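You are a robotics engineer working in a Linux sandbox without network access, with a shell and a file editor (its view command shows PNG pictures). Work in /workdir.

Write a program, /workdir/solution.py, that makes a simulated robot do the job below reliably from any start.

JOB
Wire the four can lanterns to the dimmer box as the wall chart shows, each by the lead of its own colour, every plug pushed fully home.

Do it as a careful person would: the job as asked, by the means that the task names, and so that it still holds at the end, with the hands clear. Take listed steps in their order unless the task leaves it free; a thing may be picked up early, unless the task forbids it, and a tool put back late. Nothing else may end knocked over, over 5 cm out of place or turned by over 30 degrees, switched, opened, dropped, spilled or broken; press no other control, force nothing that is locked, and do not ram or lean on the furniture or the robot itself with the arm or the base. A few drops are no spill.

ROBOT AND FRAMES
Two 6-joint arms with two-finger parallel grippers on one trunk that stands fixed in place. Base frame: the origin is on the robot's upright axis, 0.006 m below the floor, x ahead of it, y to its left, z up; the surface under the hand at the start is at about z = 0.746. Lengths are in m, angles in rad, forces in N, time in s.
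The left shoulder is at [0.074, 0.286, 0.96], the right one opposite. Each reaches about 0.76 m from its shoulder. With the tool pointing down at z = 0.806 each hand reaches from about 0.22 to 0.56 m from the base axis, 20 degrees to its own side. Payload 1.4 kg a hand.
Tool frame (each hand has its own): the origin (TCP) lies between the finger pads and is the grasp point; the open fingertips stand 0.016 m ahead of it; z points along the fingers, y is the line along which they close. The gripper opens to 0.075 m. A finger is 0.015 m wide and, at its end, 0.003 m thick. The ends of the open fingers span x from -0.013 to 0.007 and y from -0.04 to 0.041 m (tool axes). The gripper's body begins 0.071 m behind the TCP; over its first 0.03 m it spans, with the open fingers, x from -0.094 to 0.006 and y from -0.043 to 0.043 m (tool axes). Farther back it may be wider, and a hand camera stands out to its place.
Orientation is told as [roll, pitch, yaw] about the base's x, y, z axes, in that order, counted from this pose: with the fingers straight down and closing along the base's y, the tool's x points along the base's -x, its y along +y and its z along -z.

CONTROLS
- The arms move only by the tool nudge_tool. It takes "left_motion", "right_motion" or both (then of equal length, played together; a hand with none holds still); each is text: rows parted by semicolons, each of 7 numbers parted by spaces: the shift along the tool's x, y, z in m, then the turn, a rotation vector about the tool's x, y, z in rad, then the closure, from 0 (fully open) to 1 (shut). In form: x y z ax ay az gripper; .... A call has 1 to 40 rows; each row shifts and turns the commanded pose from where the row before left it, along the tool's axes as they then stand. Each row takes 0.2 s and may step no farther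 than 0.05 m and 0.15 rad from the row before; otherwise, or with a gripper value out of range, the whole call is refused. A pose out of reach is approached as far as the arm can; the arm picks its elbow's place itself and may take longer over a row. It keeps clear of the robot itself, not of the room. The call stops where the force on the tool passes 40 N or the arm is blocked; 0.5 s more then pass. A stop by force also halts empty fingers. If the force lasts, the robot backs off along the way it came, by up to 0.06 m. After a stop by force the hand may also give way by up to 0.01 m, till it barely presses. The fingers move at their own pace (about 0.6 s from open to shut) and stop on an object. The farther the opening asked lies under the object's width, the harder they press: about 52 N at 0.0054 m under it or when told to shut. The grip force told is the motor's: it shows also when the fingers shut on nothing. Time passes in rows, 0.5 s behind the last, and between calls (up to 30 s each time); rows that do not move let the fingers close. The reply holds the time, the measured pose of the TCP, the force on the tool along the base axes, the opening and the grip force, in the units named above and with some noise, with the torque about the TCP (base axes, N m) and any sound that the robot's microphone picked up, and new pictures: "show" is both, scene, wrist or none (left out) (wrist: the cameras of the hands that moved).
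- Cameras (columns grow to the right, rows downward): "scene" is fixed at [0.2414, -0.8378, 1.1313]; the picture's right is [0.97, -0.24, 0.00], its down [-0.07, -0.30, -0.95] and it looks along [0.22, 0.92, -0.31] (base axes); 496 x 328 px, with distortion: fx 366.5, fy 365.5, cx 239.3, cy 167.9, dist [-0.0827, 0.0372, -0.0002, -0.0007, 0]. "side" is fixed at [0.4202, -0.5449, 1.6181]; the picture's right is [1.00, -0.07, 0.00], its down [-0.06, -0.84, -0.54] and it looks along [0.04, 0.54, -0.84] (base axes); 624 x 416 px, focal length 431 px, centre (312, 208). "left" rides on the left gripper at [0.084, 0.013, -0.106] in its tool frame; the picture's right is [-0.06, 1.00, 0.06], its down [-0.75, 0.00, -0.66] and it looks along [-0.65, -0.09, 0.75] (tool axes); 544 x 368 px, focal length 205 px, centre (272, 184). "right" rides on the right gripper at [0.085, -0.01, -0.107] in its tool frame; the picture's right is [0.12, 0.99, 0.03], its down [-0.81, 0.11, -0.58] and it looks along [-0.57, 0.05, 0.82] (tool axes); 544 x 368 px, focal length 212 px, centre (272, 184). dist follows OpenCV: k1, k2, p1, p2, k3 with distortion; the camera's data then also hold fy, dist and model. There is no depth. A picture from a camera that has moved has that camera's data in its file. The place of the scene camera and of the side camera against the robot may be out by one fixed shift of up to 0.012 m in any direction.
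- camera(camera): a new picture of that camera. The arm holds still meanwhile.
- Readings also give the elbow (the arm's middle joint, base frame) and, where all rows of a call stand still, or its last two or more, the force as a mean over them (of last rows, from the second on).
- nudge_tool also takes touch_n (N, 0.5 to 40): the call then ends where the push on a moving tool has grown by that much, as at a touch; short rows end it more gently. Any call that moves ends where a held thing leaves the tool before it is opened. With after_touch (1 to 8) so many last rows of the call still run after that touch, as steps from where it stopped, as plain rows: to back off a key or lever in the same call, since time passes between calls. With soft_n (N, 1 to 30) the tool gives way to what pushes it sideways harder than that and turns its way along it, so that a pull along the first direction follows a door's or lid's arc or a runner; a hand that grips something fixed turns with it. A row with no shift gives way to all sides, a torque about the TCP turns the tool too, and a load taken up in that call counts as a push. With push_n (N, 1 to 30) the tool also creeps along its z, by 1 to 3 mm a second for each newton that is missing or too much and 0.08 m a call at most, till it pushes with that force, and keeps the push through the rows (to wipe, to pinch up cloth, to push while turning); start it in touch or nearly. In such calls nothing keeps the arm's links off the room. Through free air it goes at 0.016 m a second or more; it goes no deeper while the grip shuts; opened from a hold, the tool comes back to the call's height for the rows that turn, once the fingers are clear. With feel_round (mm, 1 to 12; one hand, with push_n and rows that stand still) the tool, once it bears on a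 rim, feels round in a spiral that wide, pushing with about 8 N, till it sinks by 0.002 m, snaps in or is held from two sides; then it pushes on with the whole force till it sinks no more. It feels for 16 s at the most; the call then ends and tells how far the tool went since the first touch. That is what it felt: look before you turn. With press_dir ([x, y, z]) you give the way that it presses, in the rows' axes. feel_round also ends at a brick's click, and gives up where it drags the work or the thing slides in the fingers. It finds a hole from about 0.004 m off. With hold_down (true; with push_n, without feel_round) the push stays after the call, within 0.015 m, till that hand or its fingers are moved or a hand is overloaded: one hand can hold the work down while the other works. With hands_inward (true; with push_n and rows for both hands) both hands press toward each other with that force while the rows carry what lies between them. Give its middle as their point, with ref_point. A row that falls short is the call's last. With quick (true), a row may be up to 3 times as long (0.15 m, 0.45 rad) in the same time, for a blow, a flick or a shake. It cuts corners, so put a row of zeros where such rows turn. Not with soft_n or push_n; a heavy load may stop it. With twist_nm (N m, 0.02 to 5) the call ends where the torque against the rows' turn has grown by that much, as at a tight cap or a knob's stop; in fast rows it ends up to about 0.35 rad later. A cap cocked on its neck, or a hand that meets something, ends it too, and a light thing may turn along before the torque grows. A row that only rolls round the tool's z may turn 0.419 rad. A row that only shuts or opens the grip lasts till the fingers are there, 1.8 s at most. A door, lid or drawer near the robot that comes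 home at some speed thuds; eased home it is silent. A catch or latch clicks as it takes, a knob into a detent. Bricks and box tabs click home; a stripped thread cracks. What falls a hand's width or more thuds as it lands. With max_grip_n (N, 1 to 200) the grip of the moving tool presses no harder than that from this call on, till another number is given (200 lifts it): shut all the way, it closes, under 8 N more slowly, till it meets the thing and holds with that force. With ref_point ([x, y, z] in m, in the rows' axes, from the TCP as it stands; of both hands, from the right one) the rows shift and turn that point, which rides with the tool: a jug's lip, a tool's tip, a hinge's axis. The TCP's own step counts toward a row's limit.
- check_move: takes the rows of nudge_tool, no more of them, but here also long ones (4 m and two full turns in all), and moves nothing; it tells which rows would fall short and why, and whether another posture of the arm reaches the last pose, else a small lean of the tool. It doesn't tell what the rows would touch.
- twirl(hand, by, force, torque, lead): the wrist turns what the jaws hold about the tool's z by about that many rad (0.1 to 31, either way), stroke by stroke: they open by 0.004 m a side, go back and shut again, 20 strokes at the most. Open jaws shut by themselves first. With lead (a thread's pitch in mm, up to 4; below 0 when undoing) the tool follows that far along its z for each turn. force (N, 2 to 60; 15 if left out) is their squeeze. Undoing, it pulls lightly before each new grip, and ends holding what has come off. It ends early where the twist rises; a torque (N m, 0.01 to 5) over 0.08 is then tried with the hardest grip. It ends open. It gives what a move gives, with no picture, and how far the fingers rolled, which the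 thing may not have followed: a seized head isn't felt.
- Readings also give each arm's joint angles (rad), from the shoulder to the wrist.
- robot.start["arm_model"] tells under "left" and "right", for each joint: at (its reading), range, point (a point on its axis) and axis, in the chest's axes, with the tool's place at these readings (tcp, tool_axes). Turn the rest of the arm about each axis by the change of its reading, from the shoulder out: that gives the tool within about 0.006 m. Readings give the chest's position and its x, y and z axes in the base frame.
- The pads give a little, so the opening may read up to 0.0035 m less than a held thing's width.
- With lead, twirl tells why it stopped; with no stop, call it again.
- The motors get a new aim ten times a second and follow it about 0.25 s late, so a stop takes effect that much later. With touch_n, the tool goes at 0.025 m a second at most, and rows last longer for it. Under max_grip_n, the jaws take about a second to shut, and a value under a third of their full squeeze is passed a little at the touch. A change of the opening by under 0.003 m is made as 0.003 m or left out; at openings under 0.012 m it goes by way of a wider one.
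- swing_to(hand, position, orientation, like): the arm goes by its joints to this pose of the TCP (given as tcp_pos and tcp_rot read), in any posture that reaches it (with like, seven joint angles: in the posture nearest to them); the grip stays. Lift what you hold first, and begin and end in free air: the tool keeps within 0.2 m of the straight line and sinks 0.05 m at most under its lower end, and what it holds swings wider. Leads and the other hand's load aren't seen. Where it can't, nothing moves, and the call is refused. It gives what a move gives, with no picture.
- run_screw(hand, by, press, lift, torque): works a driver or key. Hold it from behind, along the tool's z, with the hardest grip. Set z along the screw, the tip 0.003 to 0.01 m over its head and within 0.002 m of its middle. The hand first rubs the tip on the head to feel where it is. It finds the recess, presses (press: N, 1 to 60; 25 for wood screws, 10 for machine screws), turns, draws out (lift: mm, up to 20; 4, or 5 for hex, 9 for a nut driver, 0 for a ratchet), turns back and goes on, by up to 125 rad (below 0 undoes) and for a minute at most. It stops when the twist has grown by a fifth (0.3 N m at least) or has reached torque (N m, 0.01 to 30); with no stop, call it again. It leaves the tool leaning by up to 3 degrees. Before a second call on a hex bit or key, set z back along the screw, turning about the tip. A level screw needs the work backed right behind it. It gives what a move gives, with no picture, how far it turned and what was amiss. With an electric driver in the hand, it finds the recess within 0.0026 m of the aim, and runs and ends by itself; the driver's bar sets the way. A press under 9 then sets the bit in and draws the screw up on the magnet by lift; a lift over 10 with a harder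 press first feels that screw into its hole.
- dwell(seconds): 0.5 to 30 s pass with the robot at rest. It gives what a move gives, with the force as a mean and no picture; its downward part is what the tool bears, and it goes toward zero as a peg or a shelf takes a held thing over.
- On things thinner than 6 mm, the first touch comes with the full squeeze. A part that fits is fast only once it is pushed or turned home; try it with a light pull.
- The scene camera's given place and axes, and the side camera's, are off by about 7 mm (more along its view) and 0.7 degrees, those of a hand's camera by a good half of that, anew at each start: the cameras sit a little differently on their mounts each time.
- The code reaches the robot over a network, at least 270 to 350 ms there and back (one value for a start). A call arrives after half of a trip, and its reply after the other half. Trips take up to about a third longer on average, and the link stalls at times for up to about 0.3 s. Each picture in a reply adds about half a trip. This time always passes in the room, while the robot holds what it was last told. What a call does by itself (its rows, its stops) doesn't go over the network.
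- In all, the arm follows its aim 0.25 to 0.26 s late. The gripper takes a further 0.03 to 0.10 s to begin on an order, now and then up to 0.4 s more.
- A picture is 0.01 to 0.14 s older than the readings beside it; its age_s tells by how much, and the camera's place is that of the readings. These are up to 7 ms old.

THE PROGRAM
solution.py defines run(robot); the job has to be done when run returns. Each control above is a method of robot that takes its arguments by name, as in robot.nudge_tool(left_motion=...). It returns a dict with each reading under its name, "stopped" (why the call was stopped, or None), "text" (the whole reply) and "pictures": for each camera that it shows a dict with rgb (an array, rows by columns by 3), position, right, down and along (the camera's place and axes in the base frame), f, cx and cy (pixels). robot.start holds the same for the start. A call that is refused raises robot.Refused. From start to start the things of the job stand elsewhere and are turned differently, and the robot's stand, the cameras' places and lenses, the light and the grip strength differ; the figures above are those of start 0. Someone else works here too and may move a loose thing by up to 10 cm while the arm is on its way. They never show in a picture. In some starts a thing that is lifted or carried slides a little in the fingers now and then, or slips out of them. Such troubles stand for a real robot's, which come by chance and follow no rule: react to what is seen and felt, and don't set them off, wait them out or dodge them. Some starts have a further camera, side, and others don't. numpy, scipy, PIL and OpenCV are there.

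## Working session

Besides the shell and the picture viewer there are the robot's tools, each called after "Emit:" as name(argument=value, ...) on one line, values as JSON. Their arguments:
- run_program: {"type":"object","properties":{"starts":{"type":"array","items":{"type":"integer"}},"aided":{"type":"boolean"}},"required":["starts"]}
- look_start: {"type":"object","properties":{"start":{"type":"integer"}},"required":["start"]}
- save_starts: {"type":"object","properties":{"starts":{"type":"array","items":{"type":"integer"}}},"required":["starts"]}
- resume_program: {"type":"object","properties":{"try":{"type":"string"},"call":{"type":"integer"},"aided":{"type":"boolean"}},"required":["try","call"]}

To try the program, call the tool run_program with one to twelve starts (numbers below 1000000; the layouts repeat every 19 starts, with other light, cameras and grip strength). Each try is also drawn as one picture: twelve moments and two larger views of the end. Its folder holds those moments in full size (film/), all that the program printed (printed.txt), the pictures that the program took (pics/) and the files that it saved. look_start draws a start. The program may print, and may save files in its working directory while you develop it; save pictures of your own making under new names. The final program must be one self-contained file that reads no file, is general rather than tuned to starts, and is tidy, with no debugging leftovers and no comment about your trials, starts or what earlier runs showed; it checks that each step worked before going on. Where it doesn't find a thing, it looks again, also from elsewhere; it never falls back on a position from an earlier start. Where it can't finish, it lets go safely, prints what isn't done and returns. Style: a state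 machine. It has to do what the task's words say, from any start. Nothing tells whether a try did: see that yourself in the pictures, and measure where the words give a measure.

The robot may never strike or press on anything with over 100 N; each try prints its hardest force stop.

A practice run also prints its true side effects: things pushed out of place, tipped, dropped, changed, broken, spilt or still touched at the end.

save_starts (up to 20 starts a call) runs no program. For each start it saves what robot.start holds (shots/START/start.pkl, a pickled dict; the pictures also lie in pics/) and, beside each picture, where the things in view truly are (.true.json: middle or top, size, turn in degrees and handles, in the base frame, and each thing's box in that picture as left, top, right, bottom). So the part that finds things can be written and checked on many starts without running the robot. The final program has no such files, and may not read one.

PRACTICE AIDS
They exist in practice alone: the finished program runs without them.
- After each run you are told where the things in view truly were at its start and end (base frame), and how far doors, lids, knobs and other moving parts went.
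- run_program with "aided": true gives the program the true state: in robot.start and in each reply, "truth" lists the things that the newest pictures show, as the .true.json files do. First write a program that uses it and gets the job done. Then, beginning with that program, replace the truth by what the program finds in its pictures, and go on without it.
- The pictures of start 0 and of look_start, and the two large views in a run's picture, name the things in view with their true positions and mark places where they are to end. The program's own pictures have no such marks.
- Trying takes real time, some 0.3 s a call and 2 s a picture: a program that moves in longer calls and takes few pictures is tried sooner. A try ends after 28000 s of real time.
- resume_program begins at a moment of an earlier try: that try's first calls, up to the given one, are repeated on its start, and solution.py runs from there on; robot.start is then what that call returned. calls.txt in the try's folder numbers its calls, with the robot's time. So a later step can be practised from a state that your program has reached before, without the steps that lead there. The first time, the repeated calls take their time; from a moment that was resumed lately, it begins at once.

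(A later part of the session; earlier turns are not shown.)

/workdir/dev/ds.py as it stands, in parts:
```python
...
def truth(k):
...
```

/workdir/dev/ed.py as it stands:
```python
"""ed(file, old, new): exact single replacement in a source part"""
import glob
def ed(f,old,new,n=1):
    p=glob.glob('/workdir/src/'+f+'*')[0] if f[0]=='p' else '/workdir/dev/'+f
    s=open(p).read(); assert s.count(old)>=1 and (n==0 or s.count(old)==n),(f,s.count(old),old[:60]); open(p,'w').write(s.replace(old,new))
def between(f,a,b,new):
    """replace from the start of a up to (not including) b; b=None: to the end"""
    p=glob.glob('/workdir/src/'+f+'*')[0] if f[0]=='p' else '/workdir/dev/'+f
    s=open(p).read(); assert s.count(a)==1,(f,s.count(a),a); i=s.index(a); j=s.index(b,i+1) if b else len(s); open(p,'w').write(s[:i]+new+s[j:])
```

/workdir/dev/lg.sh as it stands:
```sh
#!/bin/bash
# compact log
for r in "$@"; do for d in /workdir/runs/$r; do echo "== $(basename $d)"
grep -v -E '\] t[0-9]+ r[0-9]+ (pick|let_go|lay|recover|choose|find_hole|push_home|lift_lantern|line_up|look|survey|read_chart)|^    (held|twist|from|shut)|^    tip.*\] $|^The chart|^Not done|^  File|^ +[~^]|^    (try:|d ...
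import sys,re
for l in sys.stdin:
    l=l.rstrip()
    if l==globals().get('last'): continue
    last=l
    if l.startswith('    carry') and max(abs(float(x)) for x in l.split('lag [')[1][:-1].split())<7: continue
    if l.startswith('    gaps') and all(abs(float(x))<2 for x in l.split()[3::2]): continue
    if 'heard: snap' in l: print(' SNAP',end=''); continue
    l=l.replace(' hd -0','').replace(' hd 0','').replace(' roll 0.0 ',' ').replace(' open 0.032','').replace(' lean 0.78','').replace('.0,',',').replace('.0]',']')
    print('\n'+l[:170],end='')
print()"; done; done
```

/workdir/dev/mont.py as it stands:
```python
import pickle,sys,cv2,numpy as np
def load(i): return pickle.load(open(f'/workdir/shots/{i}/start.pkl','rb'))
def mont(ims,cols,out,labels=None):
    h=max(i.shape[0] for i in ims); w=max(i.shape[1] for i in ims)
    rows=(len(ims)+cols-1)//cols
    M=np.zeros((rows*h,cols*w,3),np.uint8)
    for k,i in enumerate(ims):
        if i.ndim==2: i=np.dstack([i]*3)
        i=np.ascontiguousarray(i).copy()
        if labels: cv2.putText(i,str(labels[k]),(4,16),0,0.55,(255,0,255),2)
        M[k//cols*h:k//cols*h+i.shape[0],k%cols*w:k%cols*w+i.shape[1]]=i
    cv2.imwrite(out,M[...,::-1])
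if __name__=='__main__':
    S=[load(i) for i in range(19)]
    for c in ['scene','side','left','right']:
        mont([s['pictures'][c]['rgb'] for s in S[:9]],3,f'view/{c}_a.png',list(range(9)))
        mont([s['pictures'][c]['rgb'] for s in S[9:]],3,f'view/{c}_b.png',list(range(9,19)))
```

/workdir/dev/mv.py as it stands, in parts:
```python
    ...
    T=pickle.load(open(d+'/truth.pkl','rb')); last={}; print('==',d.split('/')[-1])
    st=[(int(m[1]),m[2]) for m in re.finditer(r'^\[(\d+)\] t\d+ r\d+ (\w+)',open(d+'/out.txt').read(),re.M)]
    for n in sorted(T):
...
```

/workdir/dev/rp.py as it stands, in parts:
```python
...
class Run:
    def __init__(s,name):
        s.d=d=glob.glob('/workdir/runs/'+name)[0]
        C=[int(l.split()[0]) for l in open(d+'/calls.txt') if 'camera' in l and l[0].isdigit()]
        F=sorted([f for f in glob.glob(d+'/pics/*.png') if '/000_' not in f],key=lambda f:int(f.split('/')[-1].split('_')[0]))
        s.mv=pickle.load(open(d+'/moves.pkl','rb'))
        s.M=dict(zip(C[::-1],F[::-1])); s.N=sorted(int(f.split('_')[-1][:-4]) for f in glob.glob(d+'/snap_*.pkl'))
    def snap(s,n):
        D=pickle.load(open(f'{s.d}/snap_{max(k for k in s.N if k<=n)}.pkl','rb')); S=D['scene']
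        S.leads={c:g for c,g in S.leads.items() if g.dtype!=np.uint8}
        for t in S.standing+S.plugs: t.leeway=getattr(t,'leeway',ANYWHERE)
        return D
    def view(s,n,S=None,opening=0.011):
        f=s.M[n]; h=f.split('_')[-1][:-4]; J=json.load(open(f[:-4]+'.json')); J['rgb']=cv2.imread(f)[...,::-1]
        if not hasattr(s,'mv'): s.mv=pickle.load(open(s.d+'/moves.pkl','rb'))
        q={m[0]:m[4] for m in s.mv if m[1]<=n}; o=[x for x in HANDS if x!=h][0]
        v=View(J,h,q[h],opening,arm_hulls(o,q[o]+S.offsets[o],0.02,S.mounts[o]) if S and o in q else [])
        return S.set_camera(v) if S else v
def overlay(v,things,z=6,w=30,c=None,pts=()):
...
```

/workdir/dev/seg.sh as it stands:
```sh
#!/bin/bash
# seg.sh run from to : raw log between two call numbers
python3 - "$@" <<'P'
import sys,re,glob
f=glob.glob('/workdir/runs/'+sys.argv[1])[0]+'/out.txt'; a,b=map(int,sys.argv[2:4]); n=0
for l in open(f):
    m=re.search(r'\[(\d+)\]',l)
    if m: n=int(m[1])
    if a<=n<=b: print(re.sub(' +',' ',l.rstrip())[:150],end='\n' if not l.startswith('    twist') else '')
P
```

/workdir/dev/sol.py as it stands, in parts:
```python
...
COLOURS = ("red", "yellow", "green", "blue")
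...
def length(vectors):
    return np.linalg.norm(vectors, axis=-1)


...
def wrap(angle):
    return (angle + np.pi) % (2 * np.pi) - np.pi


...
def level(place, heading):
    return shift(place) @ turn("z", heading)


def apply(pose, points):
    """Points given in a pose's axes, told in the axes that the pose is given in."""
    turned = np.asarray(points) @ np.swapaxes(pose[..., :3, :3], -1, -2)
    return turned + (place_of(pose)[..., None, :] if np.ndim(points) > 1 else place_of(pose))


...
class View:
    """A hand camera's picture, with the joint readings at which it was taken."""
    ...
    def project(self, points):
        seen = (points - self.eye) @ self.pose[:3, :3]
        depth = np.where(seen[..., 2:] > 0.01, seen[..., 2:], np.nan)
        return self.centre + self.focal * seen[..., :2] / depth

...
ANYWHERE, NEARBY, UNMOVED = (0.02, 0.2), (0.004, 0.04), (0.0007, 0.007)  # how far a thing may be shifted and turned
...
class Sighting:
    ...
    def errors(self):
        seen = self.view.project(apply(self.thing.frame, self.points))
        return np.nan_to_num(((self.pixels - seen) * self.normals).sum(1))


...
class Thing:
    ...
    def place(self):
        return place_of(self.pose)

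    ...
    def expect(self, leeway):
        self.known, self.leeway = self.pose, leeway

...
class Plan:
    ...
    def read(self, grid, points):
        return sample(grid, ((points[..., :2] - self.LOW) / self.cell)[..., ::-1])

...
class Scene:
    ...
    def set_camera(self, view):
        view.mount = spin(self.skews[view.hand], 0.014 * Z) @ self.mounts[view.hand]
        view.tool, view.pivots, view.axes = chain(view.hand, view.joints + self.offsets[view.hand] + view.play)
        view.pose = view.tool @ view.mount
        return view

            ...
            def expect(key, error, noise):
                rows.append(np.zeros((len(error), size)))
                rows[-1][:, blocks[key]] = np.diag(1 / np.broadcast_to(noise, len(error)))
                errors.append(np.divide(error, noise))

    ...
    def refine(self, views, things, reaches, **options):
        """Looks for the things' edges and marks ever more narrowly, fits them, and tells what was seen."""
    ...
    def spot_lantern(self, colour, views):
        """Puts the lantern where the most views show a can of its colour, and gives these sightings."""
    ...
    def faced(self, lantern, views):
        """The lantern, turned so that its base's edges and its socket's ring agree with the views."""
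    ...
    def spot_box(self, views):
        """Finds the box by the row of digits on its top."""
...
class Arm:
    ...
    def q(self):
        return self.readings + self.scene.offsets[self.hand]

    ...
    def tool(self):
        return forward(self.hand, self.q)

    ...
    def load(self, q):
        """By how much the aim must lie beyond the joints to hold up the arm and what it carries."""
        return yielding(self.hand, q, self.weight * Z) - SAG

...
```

```bash
cd /workdir/dev && cat > t1.py <<'E'
from rp import *
import sys
ims=[];L=[]
for name,ns in (('037_start198',(266,271,273,275,281,323)),('037_start195',(281,286,288,290,292,296))):
    R=Run(name); T=pickle.load(open(R.d+'/truth.pkl','rb'))
    for n in ns:
        n=min(R.M,key=lambda m:abs(m-n)); D=R.snap(n); S=D['scene']; v=R.view(n,S)
        ims.append(overlay(v,[],z=5,w=27)); L.append(n)
        c=D['errand'].thing.colour
        print(n,[(t['centre'],t['yaw'],t['tilt'],t['foot_top_z']) for t in T[n] if t['name']==c+' plug' and t['centre'][2]>S.table+.02 and abs(t['centre'][1]-v.tool[1,3])<.05],[(t['centre'],t['tilt']) for t in T[n] if 'box' in t['name']])
mont(ims,6,'/workdir/view/a.png',L)
E
python3 t1.py; ./seg.sh 037_start195 281 300;  ./seg.sh 037_start208 184 204
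```

```text
266 [([0.545, -0.14, 0.775], -136.0, 91, [0.769, 0.781])] [([0.555, -0.049, 0.77], 0)]
271 [([0.553, -0.132, 0.77], -167.0, 91, [0.763, 0.776])] [([0.555, -0.049, 0.77], 0)]
273 [([0.554, -0.132, 0.768], -143.0, 96, [0.76, 0.776])] [([0.555, -0.049, 0.77], 0)]
275 [([0.554, -0.132, 0.767], -136.0, 99, [0.758, 0.776])] [([0.555, -0.049, 0.77], 0)]
281 [([0.554, -0.131, 0.767], -131.0, 100, [0.757, 0.777])] [([0.555, -0.049, 0.77], 0)]
323 [([0.588, -0.086, 0.769], -132.0, 93, [0.762, 0.776])] [([0.573, -0.005, 0.77], 0)]
281 [([0.443, -0.026, 0.791], 171.0, 92, [0.784, 0.798])] [([0.519, -0.041, 0.786], 1)]
286 [([0.453, -0.026, 0.786], 161.0, 92, [0.779, 0.792])] [([0.519, -0.041, 0.785], 1)]
288 [([0.455, -0.026, 0.785], 177.0, 93, [0.778, 0.792])] [([0.52, -0.041, 0.785], 1)]
290 [([0.458, -0.025, 0.783], -179.0, 97, [0.774, 0.791])] [([0.522, -0.041, 0.785], 0)]
292 [([0.458, -0.025, 0.783], 173.0, 96, [0.774, 0.791])] [([0.522, -0.041, 0.785], 0)]
296 [([0.459, -0.026, 0.783], 163.0, 96, [0.774, 0.791])] [([0.523, -0.041, 0.785], 0)]
 held [281] -0.6 1.1 w 0.0107
 from [-5.8 1. 5.7]
[281] t689 r1020 find_hole
 tip [283] [ 1.9 -0.2 -0.3]
 twist [4.5 3.5] d [1.9 0.1 0.2] F [-0.5 3.2 1.8] tip [284] [ 3.8 -0.1 -0.1]
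[284] t704 r1060 push_home
 twist [6. 7.5] d [ 1.2 -0.7 -0.2] F [-2.4 3.6 5.1] tip [286] [ 4.5 -0.6 0.1]
 twist [ 9. 12.] d [ 2.3 -0.3 -1.3] F [-3. 2.6 7.4] tip [288] [ 4.8 -0.5 -0.3]
 twist [11. 15.] d [ 3.1 -0.4 -3. ] F [-4.7 3.8 9. ] tip [290] [ 6.5 -0.7 -1.7]
 twist [14. 18.] d [ 0.9 -0.3 -0.4] F [-7.6 3.4 15.4] tip [292] [ 8. -0.8 -1.8]
 twist [17. 21.] d [ 0.4 -0.1 -0.4] F [-9.3 5.3 17.1] tip [294] [ 8.4 -0.6 -1.8]
 twist [20. 21.] d [1.5 0.1 0.2] F [-12.1 6. 17.5] tip [296] [11.2 -1.3 -2.2]
 twist [23. 19.] d [16.2 0.2 1.3] F [-7.3 6.3 8.6] tip [298] [24.7 -5.9 -0.9]
 twist [26. 16.] d [26.9 -4.4 2.4] F [-1.4 7.5 1.3] tip [300] [ 48. -10. 1.6]
[300] t749 r1218 let_go
 held [184] -1.0 1.7 w 0.0105
 from [-5.7 0.1 7.3]
[184] t468 r654 find_hole
 tip [186] [ 4.4 -0.6 -1.9]
 twist [4.5 3.5] d [ 1.7 -0.1 1.1] F [-1.7 3.8 1.8] tip [187] [ 6. -0.7 -0.9]
[187] t483 r698 push_home
 twist [6. 7.5] d [ 0.7 -0.6 -0.8] F [-3.1 3. 4.2] tip [189] [ 5.7 -0.1 -1.3]
 twist [ 9. 12.] d [ 1.1 -1.1 -1.4] F [-4.4 3.3 7.5] tip [191] [ 5.7 -0.1 -1.9]
 twist [11. 15.] d [ 1.3 -0.3 -1.1] F [-5.9 4.5 8.9] tip [193] [ 5.6 -0.1 -2.5]
 twist [14. 18.] d [ 2.1 -1.4 -1.3] F [-9.4 3.8 14.1] tip [195] [ 5.8 -0.3 -3.5]
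 ! 196 stopped in row 7 (right hand): the force on the tool passed its limit at 43 N (the readings are from after the stop); the commanded pose is now
PUSH_HOME: the right arm stopped: stopped in row 7 (right hand): the force on the tool passed its limit at 43 N (the readings are from after the stop)
[196] t507 r805 recover
[198] t509 r809 let_go
[201] t514 r817 look
 gaps 6 rB 1.2 bB 5.6
 gaps 12 rB -0.1 bB 5.2
```

View /workdir/view/a.png

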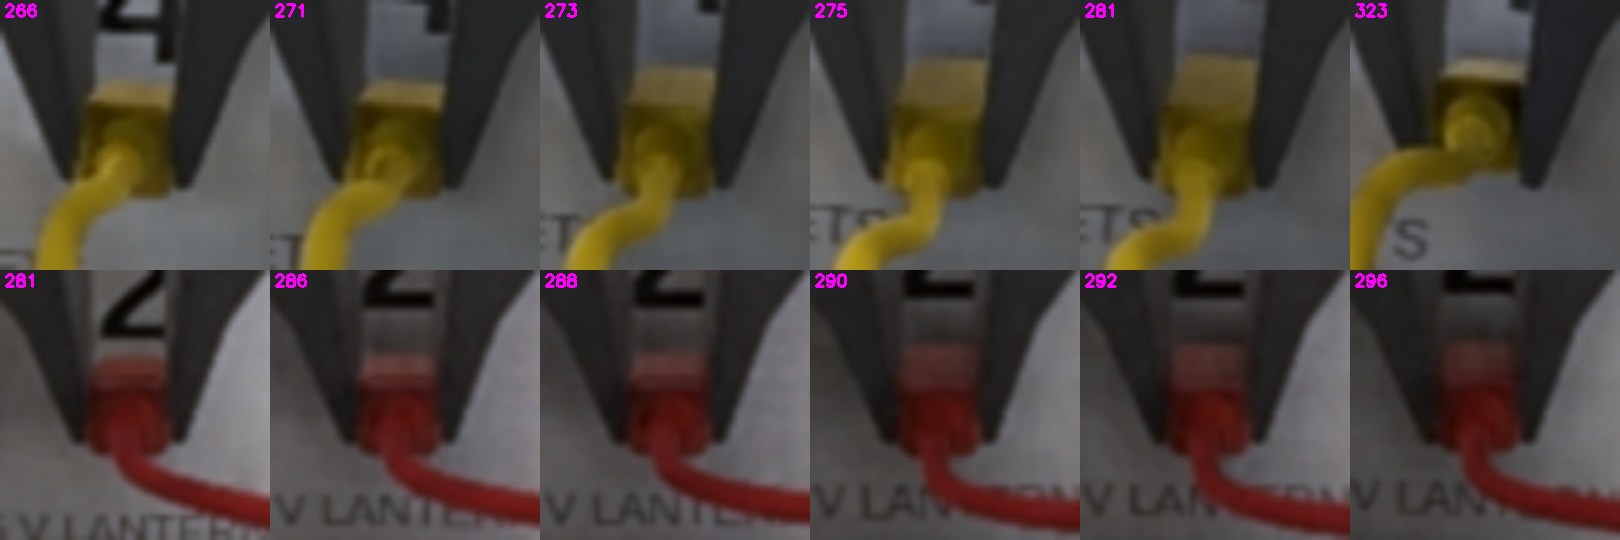

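```bash
cd /workdir/dev
cat > t1.py <<'E'
from rp import *
import sys
ims=[];L=[]
for name,ns in (('037_start191',(437,447,451)),('037_start195',(394,398)),('037_start208',(256,260,359)),('037_start198',(725,766,609,611))):
    R=Run(name); T=pickle.load(open(R.d+'/truth.pkl','rb'))
    for n in ns:
        n=min(R.M,key=lambda m:abs(m-n)); D=R.snap(n+1); S=D['scene']; v=R.view(n,S)
        ims.append(overlay(v,[],z=3,w=45)); L.append(n)
        c=D['errand'].thing.colour
        print(n,[(np.round(apply(np.linalg.inv(v.tool),t['centre'])*1000),t['yaw'],t['tilt']) for t in T[n] if t['name']==c+' plug' and length(t['centre']-v.tool[:3,3])<.05],[(np.round((t['centre']-S.box.place)*1000)[:2],round(t['yaw']+90-np.degrees(S.box.heading))) for t in T[n] if 'box' in t['name']])
mont(ims,6,'/workdir/view/a.png',L)
E
python3 t1.py
```

```text
437 [(array([15., -4.,  5.]), 141.0, 91)] [(array([5., 1.]), 0)]
447 [(array([15.,  2., -1.]), 48.0, 94)] [(array([5., 1.]), 0)]
451 [(array([16.,  5., -2.]), 48.0, 93)] [(array([5., 1.]), 0)]
394 [(array([ 14., -14.,  10.]), 93.0, 89)] [(array([ -8., -19.]), -2)]
398 [(array([ 14., -17.,   6.]), 94.0, 86)] [(array([ -8., -19.]), -2)]
256 [(array([-6.,  9., 12.]), -10.0, 142)] [(array([26.,  9.]), -4)]
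260 [(array([-5.,  8.,  9.]), -15.0, 141)] [(array([26.,  9.]), -4)]
359 [(array([-3.,  4., 12.]), -104.0, 90)] [(array([1., 6.]), 1)]
726 [(array([8., 5., 7.]), 162.0, 90)] [(array([-5., 17.]), 2)]
767 [(array([8., 5., 8.]), 172.0, 90)] [(array([-5., 17.]), 2)]
609 [(array([13., 11.,  7.]), 74.0, 91)] [(array([-5., 18.]), 2)]
611 [(array([14., 11.,  7.]), 80.0, 90)] [(array([-5., 18.]), 2)]
```

View /workdir/view/a.png

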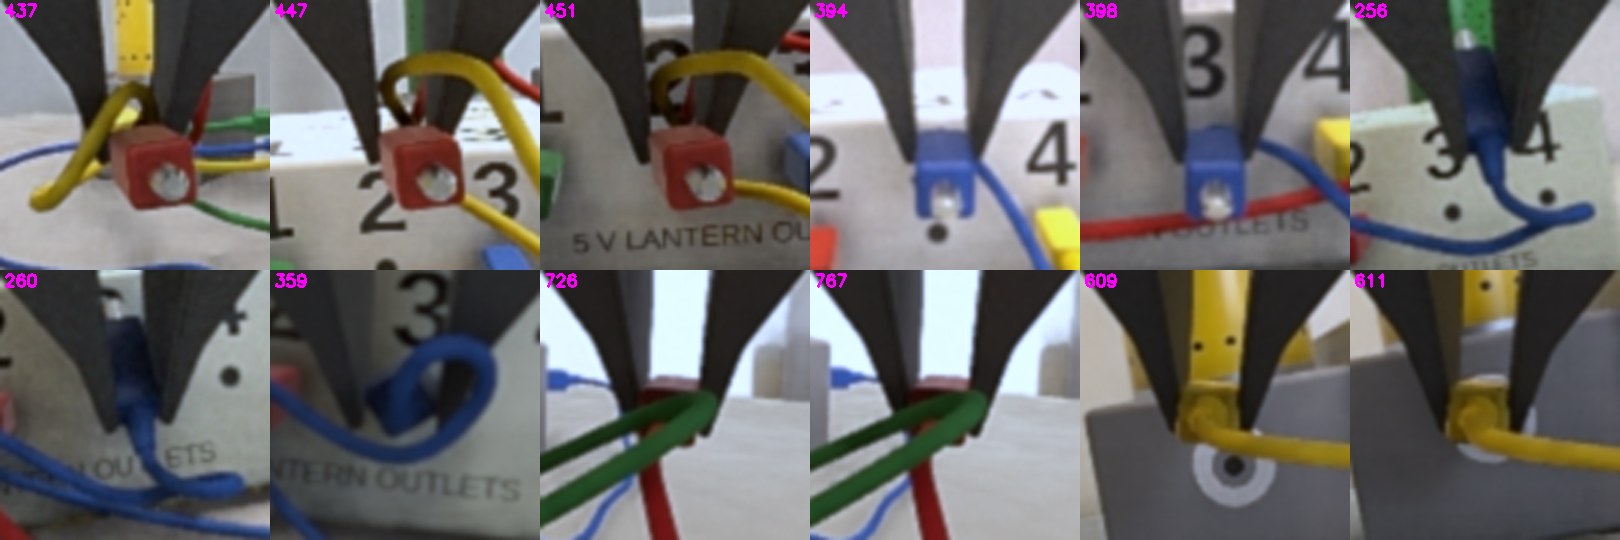

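```bash
cd /workdir/dev && ./lg.sh 037_start195 037_start208 | cut -c1-120 | grep -v "^    plugs" ; cat > t1.py <<'E'
from rp import *
import sys,re
ims=[];L=[]
for name,ns in (('037_start191',(407,430,560)),('037_start195',(380,)),('037_start208',(245,)),('037_start198',(719,))):
    R=Run(name); T=pickle.load(open(R.d+'/truth.pkl','rb')); txt=open(R.d+'/out.txt').read()
    for n in ns:
        m=min(re.finditer(r' => (\d+) \w+ (\w+) plug \[\s*(-?\d+)\s+(-?\d+)\]',txt),key=lambda m:abs(int(m[1])-n)); n0=int(m[1])
        S=R.snap(n0)['scene']; p=min(S.plugs,key=lambda p:length(p.place[:2]*1000-(int(m[3]),int(m[4]))))
        n=min(k for k in R.M if k>n0); v=R.view(n,S,0.032)
        ims.append(overlay(v,[p],z=3,w=45,c=v.project(p.place))); L.append(n)
mont(ims,6,'/workdir/view/a.png',L)
E
python3 t1.py
```

```text
== 037_start195

 => 58 left red lantern [614 126] 45 -> ([629, 126], -51) cost 9.35 lean 1.00 hd -15 open 0.075
    update 6 ['red [ 2.9 -7. ] 0'] False
 => 84 right green lantern [ 664 -135] -54 -> ([679, -180], -6) cost 4.54 lean 1.15 hd 60 open 0.075
 => 110 left yellow lantern [469 176] 7 -> ([369, 246], 79) cost 2.33 lean 0.80 hd -45 open 0.075
 => 136 right yellow plug [417  22] 83 -> yL cost 0.19
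    update 1 ['yellow [-6.4  1.7] 1'] False SNAP
 => 181 right yellow plug [ 454 -229] -71 -> yB cost 1.01 SNAP
 => 222 right green plug [250 205] 123 -> gB cost 1.08 SNAP
 => 265 right red plug [ 340 -315] -67 -> rB cost 1.09
    gaps 6 yL 0.2 yB inf gB inf rB inf
    update 12 ['box [37.7 -5.4] -6'] True
    gaps 12 yL -0.4 yB 0.2 gB 0.4 rB 2.0
 => 331 right blue plug [ 492 -179] -84 -> bL cost 0.90 open 0.034 skew [0.  0.  0.2] SNAP
    gaps 6 yL 0.1 yB 0.6 gB 1.0 rB 3.1 bL -0.2
 => 379 left blue plug [442 -10] -112 -> bB cost 0.69 open 0.021
    tip [401] [  3.2  16.2 -20.5] MISS
    tip [415] [  3.1  13.8 -19.9] MISS
LINE_UP: the blue plug is not held well
    gaps 6 yL 0.4 yB 1.2 gB 1.7 rB 3.1 bL -0.3
 => 445 right blue plug [466 -48] 16 -> bB cost -0.91
PICK: the blue plug is not where it was
    gaps 6 yL 0.5 yB 1.0 gB 1.1 rB 2.8 bL -0.0
    gaps 12 yL -0.0 yB 0.5 gB 0.4 rB 2.4 bL 0.7
 => 478 right green plug [ 276 -227] -67 -> gL cost 0.60 lean 0.70 SNAP
    gaps 6 yL 0.4 yB 1.0 gB 1.0 rB 3.3 bL -0.6 gL 2.1
    gaps 12 yL -0.0 yB 0.5 gB 0.5 rB 2.4 bL 0.6 gL 2.2
 => 539 left blue plug [455 -48] 173 -> ([360, 20], 112) cost 1.23 lean 0.50 hd 180 open 0.021
    gaps 6 yL 0.5 yB 1.2 gB 2.1 rB 3.6 bL -0.1 gL 1.7
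    gaps 12 yL -0.0 yB 0.5 gB 0.6 rB 2.4 bL 0.6 gL 2.3
 => 582 right blue plug [371  16] 146 -> bB cost 0.27 open 0.034 skew [ 0.   0.  -0.2] SNAP
    gaps 6 yL 0.9 yB 1.5 gB 1.5 rB 3.9 bL -0.5 gL 1.9 bB 1.5
    gaps 12 yL 0.1 yB 1.2 gB 1.0 rB 3.0 bL 0.8 gL 2.3 bB 1.0
 => 640 left red plug [276 120] -172 -> ([460, 180], 44) cost 2.00 lean 0.10 hd 180
    gaps 6 yL 0.8 yB 1.5 gB 1.4 rB 3.5 bL -0.5 gL 2.1 bB 1.8
    gaps 12 yL 0.1 yB 1.1 gB 1.1 rB 2.9 bL 0.7 gL 2.2 bB 1.2
 => 685 left red plug [463 178] 45 -> rL cost 0.20
    update 1 ['red [ 4.4 -5.2] -0'] False SNAP
    gaps 6 yL 0.8 yB 1.3 gB 2.1 rB 3.8 bL -0.5 gL 2.3 bB 1.4 rL 1.2
    gaps 12 yL 0.0 yB 0.9 gB 1.0 rB 3.1 bL 0.7 gL 2.3 bB 1.2 rL 1.1
[746] t1885 r3094 finish
All four lanterns are wired.
== 037_start208

 => 70 right red lantern [676 -33] -0 -> ([456, 157], 0) cost 7.32 lean 1.00 hd 30 open 0.075
    update 6 ['red [-5.5 -3.7] 1'] False
 => 96 right blue lantern [ 542 -283] 14 -> ([472, -383], 14) cost 1.73 lean 0.80 hd -60 open 0.075
 => 122 right red plug [ 301 -394] -86 -> rB cost 1.16 SNAP
 => 164 right blue plug [380 115] 142 -> bB cost 1.72 lean 0.70 open 0.021 skew [-0.3  0.   0. ]
PUSH_HOME: the right arm stopped: stopped in row 7 (right hand): the force on the tool passed its limit at 43 N (the rea
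    gaps 6 rB 1.2 bB 5.6
    gaps 12 rB -0.1 bB 5.2
 => 229 left blue plug [ 451 -118] -11 -> bB cost 0.29 lean 0.86 open 0.022
[229] t591 r895 regrip
    tip [250] [ 34.5  30.3 -22. ] MISS
    update 1 ['box [4.2 5.7] -2'] False
    update 1 ['box [19.  -3.6] -3'] False
    tip [263] [  6.9  13.8 -15.6] MISS
    tip [275] [  7.7   9.8 -17.5] MISS
BACK_OFF: the blue plug does not find its socket
    update 6 ['green [ 41.1 -10.9] -91'] True
    update 12 ['green [-2.   0.8] 5'] False
 => 317 right green lantern [ 676 -168] -19 -> ([606, -268], -19) cost 1.77 lean 1.00 open 0.075
    carry [325] lag [3.4 0.2 9.1]
 => 343 right blue plug [467  63] 45 -> bB cost 1.67 open 0.021 SNAP
    gaps 6 rB 2.7 bB 1.3
 => 386 right blue plug [ 391 -304] -120 -> bL cost 1.27 lean 0.70 open 0.034 skew [0.  0.  0.4] SNAP
 => 430 right green plug [329 168] 80 -> gB cost 1.44 roll 0.25 SNAP
    gaps 6 rB 1.8 bB 1.0 bL 1.5 gB 2.1
 => 472 left red plug [413  23] 6 -> rL cost 0.19 SNAP
    gaps 6 rB 1.6 bB 1.0 bL 1.4 gB 2.0 rL 1.4
 => 515 right yellow plug [489  63] 99 -> yL cost 1.00 open 0.034 skew [ 0.   0.  -0.4]
    carry [528] lag [  7.4 -17.9  -9.6] SNAP
    update 6 ['yellow [-12.7  -4.5] 1'] False
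    gaps 6 rB inf bB 6.0 bL 1.6 gB inf rL 1.9 yL 1.5
    gaps 12 rB inf bB 3.0 bL 0.8 gB inf rL 0.7 yL 1.0
 => 574 left red piece [ 426 -117] -43 -> ([340, -60], -33) cost 1.30 lean 0.50
LAY: something holds the left hand back
    update 6 ['box [-8.2 12.5] 14'] False
 => 616 right red piece [505 -95] 0 -> ([400, -80], -7) cost 1.73 lean 0.50
PICK: the red piece is not in the hand
 => 655 right red piece [488 -96] 11 -> ([380, -80], -6) cost 1.77 lean 0.50
    carry [664] lag [10.3 -6.1 -5.4]
    gaps 6 bB inf bL 1.3 rL 1.8 yL 1.3
    update 12 ['box [-103.3   10.2] 2'] True
 => 696 left red piece [ 309 -102] -56 -> ([280, 40], -75) cost 1.35 lean 0.50
LAY: something holds the left hand back
    update 6 ['box [-6.7  1.9] -5'] False
[739] t1933 r3138 finish
```

View /workdir/view/a.png

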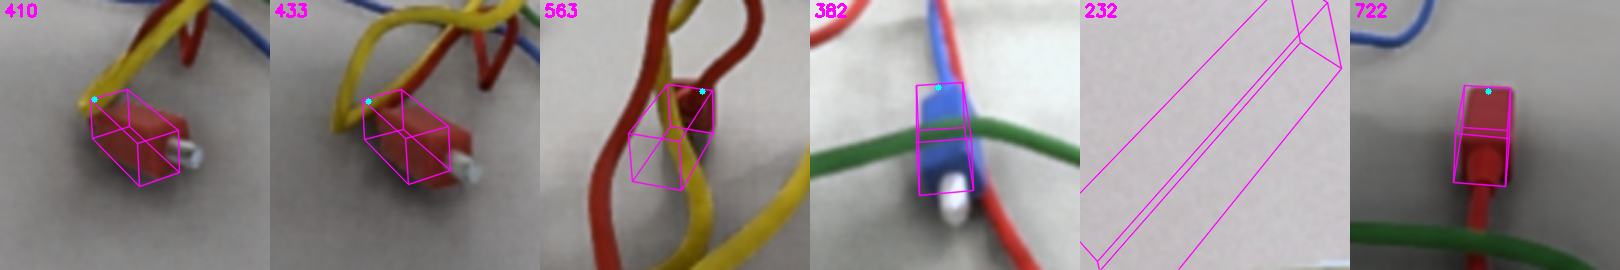

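```bash
cd /workdir/dev && python3 - <<'E'
from ed import *
ed('rp.py',"def view(s,n,S=None,opening=0.011):","def view(s,n,S=None,opening=None):")
ed('rp.py',"        v=View(J,h,q[h],opening,","        opening=opening or [m[6] for m in s.mv if m[1]<=n and m[0]==h][-1]\n        v=View(J,h,q[h],opening,")
E
cat > bench.py <<'E'
"""all logged LOOKs with truth. looks(glob) yields (Run, n, call numbers of views, truth poses in my frame, true plugs)"""
from rp import *
import re,os
from multiprocessing import Pool
cv2.setNumThreads(1)
def looks(name):
    R=Run(name); T=pickle.load(open(R.d+'/truth.pkl','rb'))
    st=[(int(m[1]),m[2]) for m in re.finditer(r'^\[(\d+)\] t\d+ r\d+ (\w+)',open(R.d+'/out.txt').read(),re.M)]
    G=None; P={}; out=[]
    for (n,a),(m,b) in itertools.pairwise(st):
        if a=='look' and b=='choose':
            ks=[k for k in sorted(R.M) if n<k<=m]; plugs={}
            for k in ks:
                for t in T[k]:
                    if 'lantern' in t['name'] or 'box' in t['name']: P[t['name'].split()[0].replace('dimmer','box')]=t
                    elif 'plug' in t['name']: plugs[t['name'],*np.round(np.array(t['centre'])/.004)]=t
            if G is None:
                S=R.snap(m)['scene']; a=np.array([t.place[:2]@(1,1j) for t in S.standing]); b=np.array([np.array(P[t.colour]['centre'][:2])@(1,1j) for t in S.standing])
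                k=((a-a.mean())*(b-b.mean()).conj()).sum()/(abs(b-b.mean())**2).sum(); G=k,a.mean()-k*b.mean(); tz=min(P[c]['foot_top_z'][0] for c in COLOURS)
                off={t.colour:round(wrap(t.heading-np.radians(P[t.colour]['yaw']))/(np.pi/2))*np.pi/2 for t in S.standing}
            f=lambda c:(lambda z:np.array([z.real,z.imag,c[2]-tz]))(G[0]*(np.array(c[:2])@(1,1j))+G[1])
            out.append((n,m,ks,{c:(f(t['centre']),np.radians(t['yaw'])+off[c]+np.angle(G[0])) for c,t in P.items()},[(t['name'].split()[0],f(t['centre']),t['tilt']) for t in plugs.values()]))
    return R,out
def errs(S,P): return {t.colour:(length((t.place-P[t.colour][0])[:2])*1000,np.degrees(wrap(t.heading-P[t.colour][1]))) for t in S.standing}
def bad(E,d=6,a=5): return ' '.join(f'{c}:{e[0]:.0f}/{e[1]:.0f}' for c,e in E.items() if e[0]>d or abs(e[1])>a)
def names(*globs): return [os.path.basename(d) for g in globs for d in sorted(glob.glob('/workdir/runs/'+g)) if os.path.exists(d+'/truth.pkl')]
def pmap(f,items):
    with Pool(2) as p: return p.map(f,items,1)
E
cat > t1.py <<'E'
from bench import *
import time
def one(name):
    R,L=looks(name); o=[]
    for n,m,ks,P,pl in L:
        S=R.snap(n)['scene']; V=[R.view(k,S) for k in ks[:6]]; t=time.time()
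        S.box=None; S.spot_box(V); t1=time.time()-t
        if not S.box: o.append(f'{name} {n} NOBOX'); S.box=R.snap(n)['scene'].box
        for c in COLOURS:
            if not S.spot_lantern(c,V): o.append(f'{name} {n} no {c}')
        e0=bad(errs(S,P),15,999)
        S.refine(V,S.standing,(0.012,0.006))
        S.lanterns={c:S.faced(can,V) for c,can in S.lanterns.items()}
        e=bad(errs(S,P),7,8)
        if e or e0: o.append(f'{name} {n} spot {e0} | {e}')
    return o,len(L),t1,time.time()-t
for o,*n in pmap(one,names('037*')): print(*o,n,sep='\n')
E
export OMP_NUM_THREADS=1; time python3 t1.py
```

```text
037_start191 248 spot box:68/179 | box:70/-180
037_start191 499 spot box:68/179 | box:70/-179
[12, 2.335181713104248, 3.3772308826446533]
037_start194 480 spot  | blue:0/-179
037_start194 506 spot  | blue:0/-179
037_start194 530 spot  | blue:1/-180
037_start194 557 spot  | blue:0/-180
037_start194 639 spot  | blue:1/-180
037_start194 679 spot  | blue:0/-180
037_start194 760 spot  | blue:1/-180
037_start194 800 spot  | blue:1/179
037_start194 841 spot  | blue:1/179
037_start194 883 spot  | blue:0/179
[21, 2.3005824089050293, 3.3148281574249268]
037_start195 44 spot  | green:2/88
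037_start195 431 spot  | yellow:3/-89
037_start195 718 spot  | red:2/92
[16, 2.3530123233795166, 3.4389889240264893]
037_start196 50 spot blue:20/26 | 
037_start196 76 spot red:24/13 yellow:21/-1 | 
037_start196 102 spot yellow:22/-1 green:18/28 blue:26/26 | 
037_start196 148 spot green:18/28 blue:23/26 | 
037_start196 192 spot red:16/-11 box:23/-19 | box:23/-21
037_start196 234 NOBOX
037_start196 278 NOBOX
037_start196 278 spot green:15/28 | 
037_start196 335 spot box:24/-21 | box:22/-19
037_start196 380 NOBOX
037_start196 423 NOBOX
037_start196 451 NOBOX
037_start196 497 NOBOX
037_start196 497 spot green:16/28 | 
[12, 2.355199098587036, 3.343851089477539]
037_start198 43 spot green:18/-2 | 
037_start198 691 spot green:15/24 | 
037_start198 732 spot green:15/24 | 
037_start198 773 spot green:15/24 | 
[18, 2.260460376739502, 3.294438362121582]
037_start202 70 spot green:17/-10 blue:17/-3 | 
037_start202 115 spot green:16/-10 | 
037_start202 161 spot green:18/-12 | 
037_start202 188 spot red:29/17 | 
037_start202 216 spot red:17/17 blue:15/-3 | 
037_start202 303 spot red:17/17 green:15/37 | 
037_start202 330 spot green:19/37 | 
037_start202 380 spot green:21/37 | 
037_start202 409 spot green:18/37 | 
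037_start202 452 spot green:26/37 | 
037_start202 508 spot green:19/37 | 
037_start202 549 spot green:19/37 | 
037_start202 627 spot green:26/37 | 
037_start202 715 spot green:31/37 | 
037_start202 742 spot green:34/37 | green:52/-5
037_start202 793 spot green:97/66 | red:15/48 green:5/90
037_start202 826 spot red:17/8 green:99/66 | red:4/14 green:114/58
[19, 2.4235520362854004, 3.5046699047088623]
037_start206 44 spot red:90/11 yellow:16/7 box:65/-176 | red:123/-77 box:61/179
037_start206 70 spot red:93/11 yellow:23/7 | red:131/-75
037_start206 122 spot red:89/11 yellow:17/7 | red:133/-73
037_start206 165 spot red:16/11 yellow:21/7 | 
037_start206 207 spot red:105/11 yellow:22/7 | red:170/-73
037_start206 249 spot red:105/11 yellow:24/7 | red:137/-69
037_start206 294 spot red:95/11 yellow:21/7 | red:153/81
037_start206 338 spot red:102/11 yellow:19/7 | red:123/81
037_start206 366 spot red:97/11 yellow:20/7 | red:134/95
037_start206 408 spot red:95/11 yellow:21/6 | red:134/-75
037_start206 438 spot red:95/11 yellow:21/6 | red:100/85
037_start206 482 spot red:99/11 yellow:21/6 | red:141/79
[12, 2.2993338108062744, 3.308181047439575]
037_start208 82 spot  | green:1/-90
037_start208 289 spot  | green:1/-97
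037_start208 458 spot green:16/-71 | 
037_start208 546 spot green:18/-71 | 
037_start208 627 spot green:15/-71 | 
037_start208 668 spot green:16/-71 | green:3/-91
037_start208 711 spot  | green:2/-91
[16, 2.3767287731170654, 3.461966037750244]
real	3m57.843s
user	7m13.680s
sys	0m3.418s
```

```bash
cd /workdir/dev && cat > t1.py <<'E'
from bench import *
import time
def cnt(S,V):
    for v in V: v.play[:]=0; S.set_camera(v)
    for t in S.standing: t.expect(NEARBY)
    sg=S.refine(V,S.standing,(0.01,0.004))
    own=[s for s in sg if s.thing is S.box]
    P=np.vstack([s.points[abs(s.errors())<1.8] for s in own if len(s.points)] or [np.zeros((0,3))])
    return f"{(P[:,2]>.07).sum()//2}t{((P[:,2]>.05)&(P[:,2]<.07)).sum()//2}f{(P[:,2]<.05).sum()//2}h/{sum(len(s.points) for s in own)//2}+{sum(s.missed for s in own)//2}"
def one(name):
    R,L=looks(name); o=[name]; w=[]
    for n,m,ks,P,pl in L:
        S=R.snap(n)['scene']; V=[R.view(k,S) for k in ks[:6]]; e=errs(S,P)['box']
        if e[0]>7 or abs(e[1])>4:
            c=cnt(S,V); f=errs(S,P)['box']; w.append(f'\n   {n} {e[0]:.0f}/{e[1]:.0f} -> {f[0]:.0f}/{f[1]:.0f} {c}')
        for t in S.standing: t.pose=level(P[t.colour][0]*(1,1,0)+S.table*Z,P[t.colour][1])
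        o.append(cnt(S,V))
    return ' '.join(o+w)
for o in pmap(one,names('037*')): print(o)
E
export OMP_NUM_THREADS=1; time python3 t1.py
```

```text
037_start191 15t11f13h/39+0 13t10f10h/33+0 13t10f7h/30+0 13t10f4h/27+0 13t10f4h/27+0 14t6f4h/24+0 14t6f4h/24+0 14t6f2h/22+0 14t6f2h/22+0 12t6f2h/20+0 14t6f2h/22+0 14t6f2h/22+0 
   248 32/29 -> 24/28 0t0f2h/2+2
037_start194 13t13f13h/39+0 14t10f10h/34+0 16t12f9h/37+0 16t12f6h/34+0 16t12f6h/34+0 16t12f6h/34+0 16t12f3h/31+0 16t12f0h/28+0 16t12f0h/28+0 16t12f0h/28+0 15t14f0h/29+0 14t12f0h/26+0 15t12f0h/27+0 14t14f0h/28+0 16t11f0h/28+0 16t10f0h/26+0 13t8f0h/21+0 16t7f0h/23+0 15t5f0h/20+0 13t5f0h/18+0 14t11f0h/25+0 
   440 170/-15 -> 170/-15 0t0f0h/0+4 
   557 26/-19 -> 26/-19 0t0f0h/0+0 
   639 49/-15 -> 49/-16 0t0f1h/1+1 
   760 15/-16 -> 21/-18 0t1f0h/1+2 
   800 34/-2 -> 36/-0 7t2f0h/9+0 
   841 34/2 -> 34/-2 6t0f0h/6+1 
   883 22/19 -> 23/18 1t2f1h/4+2
037_start195 20t16f14h/50+0 19t13f11h/43+0 14t8f7h/29+0 14t7f7h/28+0 13t12f10h/35+0 12t11f8h/31+0 12t11f6h/29+0 13t7f1h/21+0 12t7f1h/21+0 17t15f3h/36+0 18t15f2h/35+0 19t15f3h/37+0 17t15f3h/35+0 18t15f0h/34+0 19t14f0h/33+0 18t13f0h/31+0 
   303 37/6 -> 37/6 0t0f0h/0+1
037_start196 10t3f4h/17+0 8t3f3h/14+0 7t3f3h/13+0 7t3f4h/14+0 9t3f4h/16+0 9t3f2h/14+0 9t3f2h/14+0 9t3f2h/14+0 9t3f1h/13+0 8t3f1h/13+0 9t3f1h/13+0 8t3f0h/11+0
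037_start198 11t9f9h/29+0 12t9f9h/30+0 12t9f9h/30+0 10t6f6h/22+0 10t6f4h/20+0 10t6f4h/20+0 9t6f2h/17+0 7t5f1h/13+0 7t5f1h/13+0 6t4f1h/11+0 7t5f1h/13+0 7t5f1h/13+0 10t5f1h/16+0 10t5f1h/16+0 10t5f1h/16+0 10t5f1h/16+0 10t5f1h/16+0 10t5f1h/16+0 
   288 25/-9 -> 11/-7 3t3f0h/6+2 
   337 21/-11 -> 19/-17 3t0f0h/4+0 
   408 21/-17 -> 13/-13 1t3f1h/5+0
037_start202 15t7f7h/29+0 14t7f7h/28+0 11t6f5h/22+0 11t6f5h/22+0 12t6f6h/24+0 11t7f6h/24+0 12t7f4h/23+0 10t7f2h/19+0 11t7f2h/20+0 11t7f0h/18+0 12t7f0h/19+0 12t7f0h/19+0 12t7f0h/19+0 11t7f0h/18+0 12t7f0h/19+0 13t7f0h/20+0 12t6f0h/18+0 13t7f0h/20+0 15t7f0h/22+0
037_start206 8t9f11h/28+0 6t6f8h/20+0 11t9f10h/30+0 15t7f8h/30+0 15t8f6h/29+0 15t8f4h/27+0 15t8f2h/25+0 15t7f0h/22+0 15t8f0h/23+0 15t8f0h/23+0 15t8f0h/23+0 15t8f0h/23+0
037_start208 15t12f9h/36+0 14t10f10h/34+0 14t10f10h/34+0 16t9f6h/31+0 16t9f4h/29+0 10t10f5h/25+0 16t11f7h/34+0 11t10f3h/24+0 12t9f3h/24+0 12t8f3h/24+0 12t8f2h/22+0 14t11f3h/28+0 14t11f4h/29+0 14t11f3h/28+0 16t9f2h/27+0 16t9f1h/26+0 
   546 20/-18 -> 21/-16 3t3f4h/10+3 
   588 19/-16 -> 4/-2 8t6f4h/18+0 
   668 100/-4 -> 104/-2 0t0f1h/1+2 
   711 7/5 -> 1/-0 16t9f1h/26+0
real	1m13.336s
user	2m9.703s
sys	0m0.422s
```

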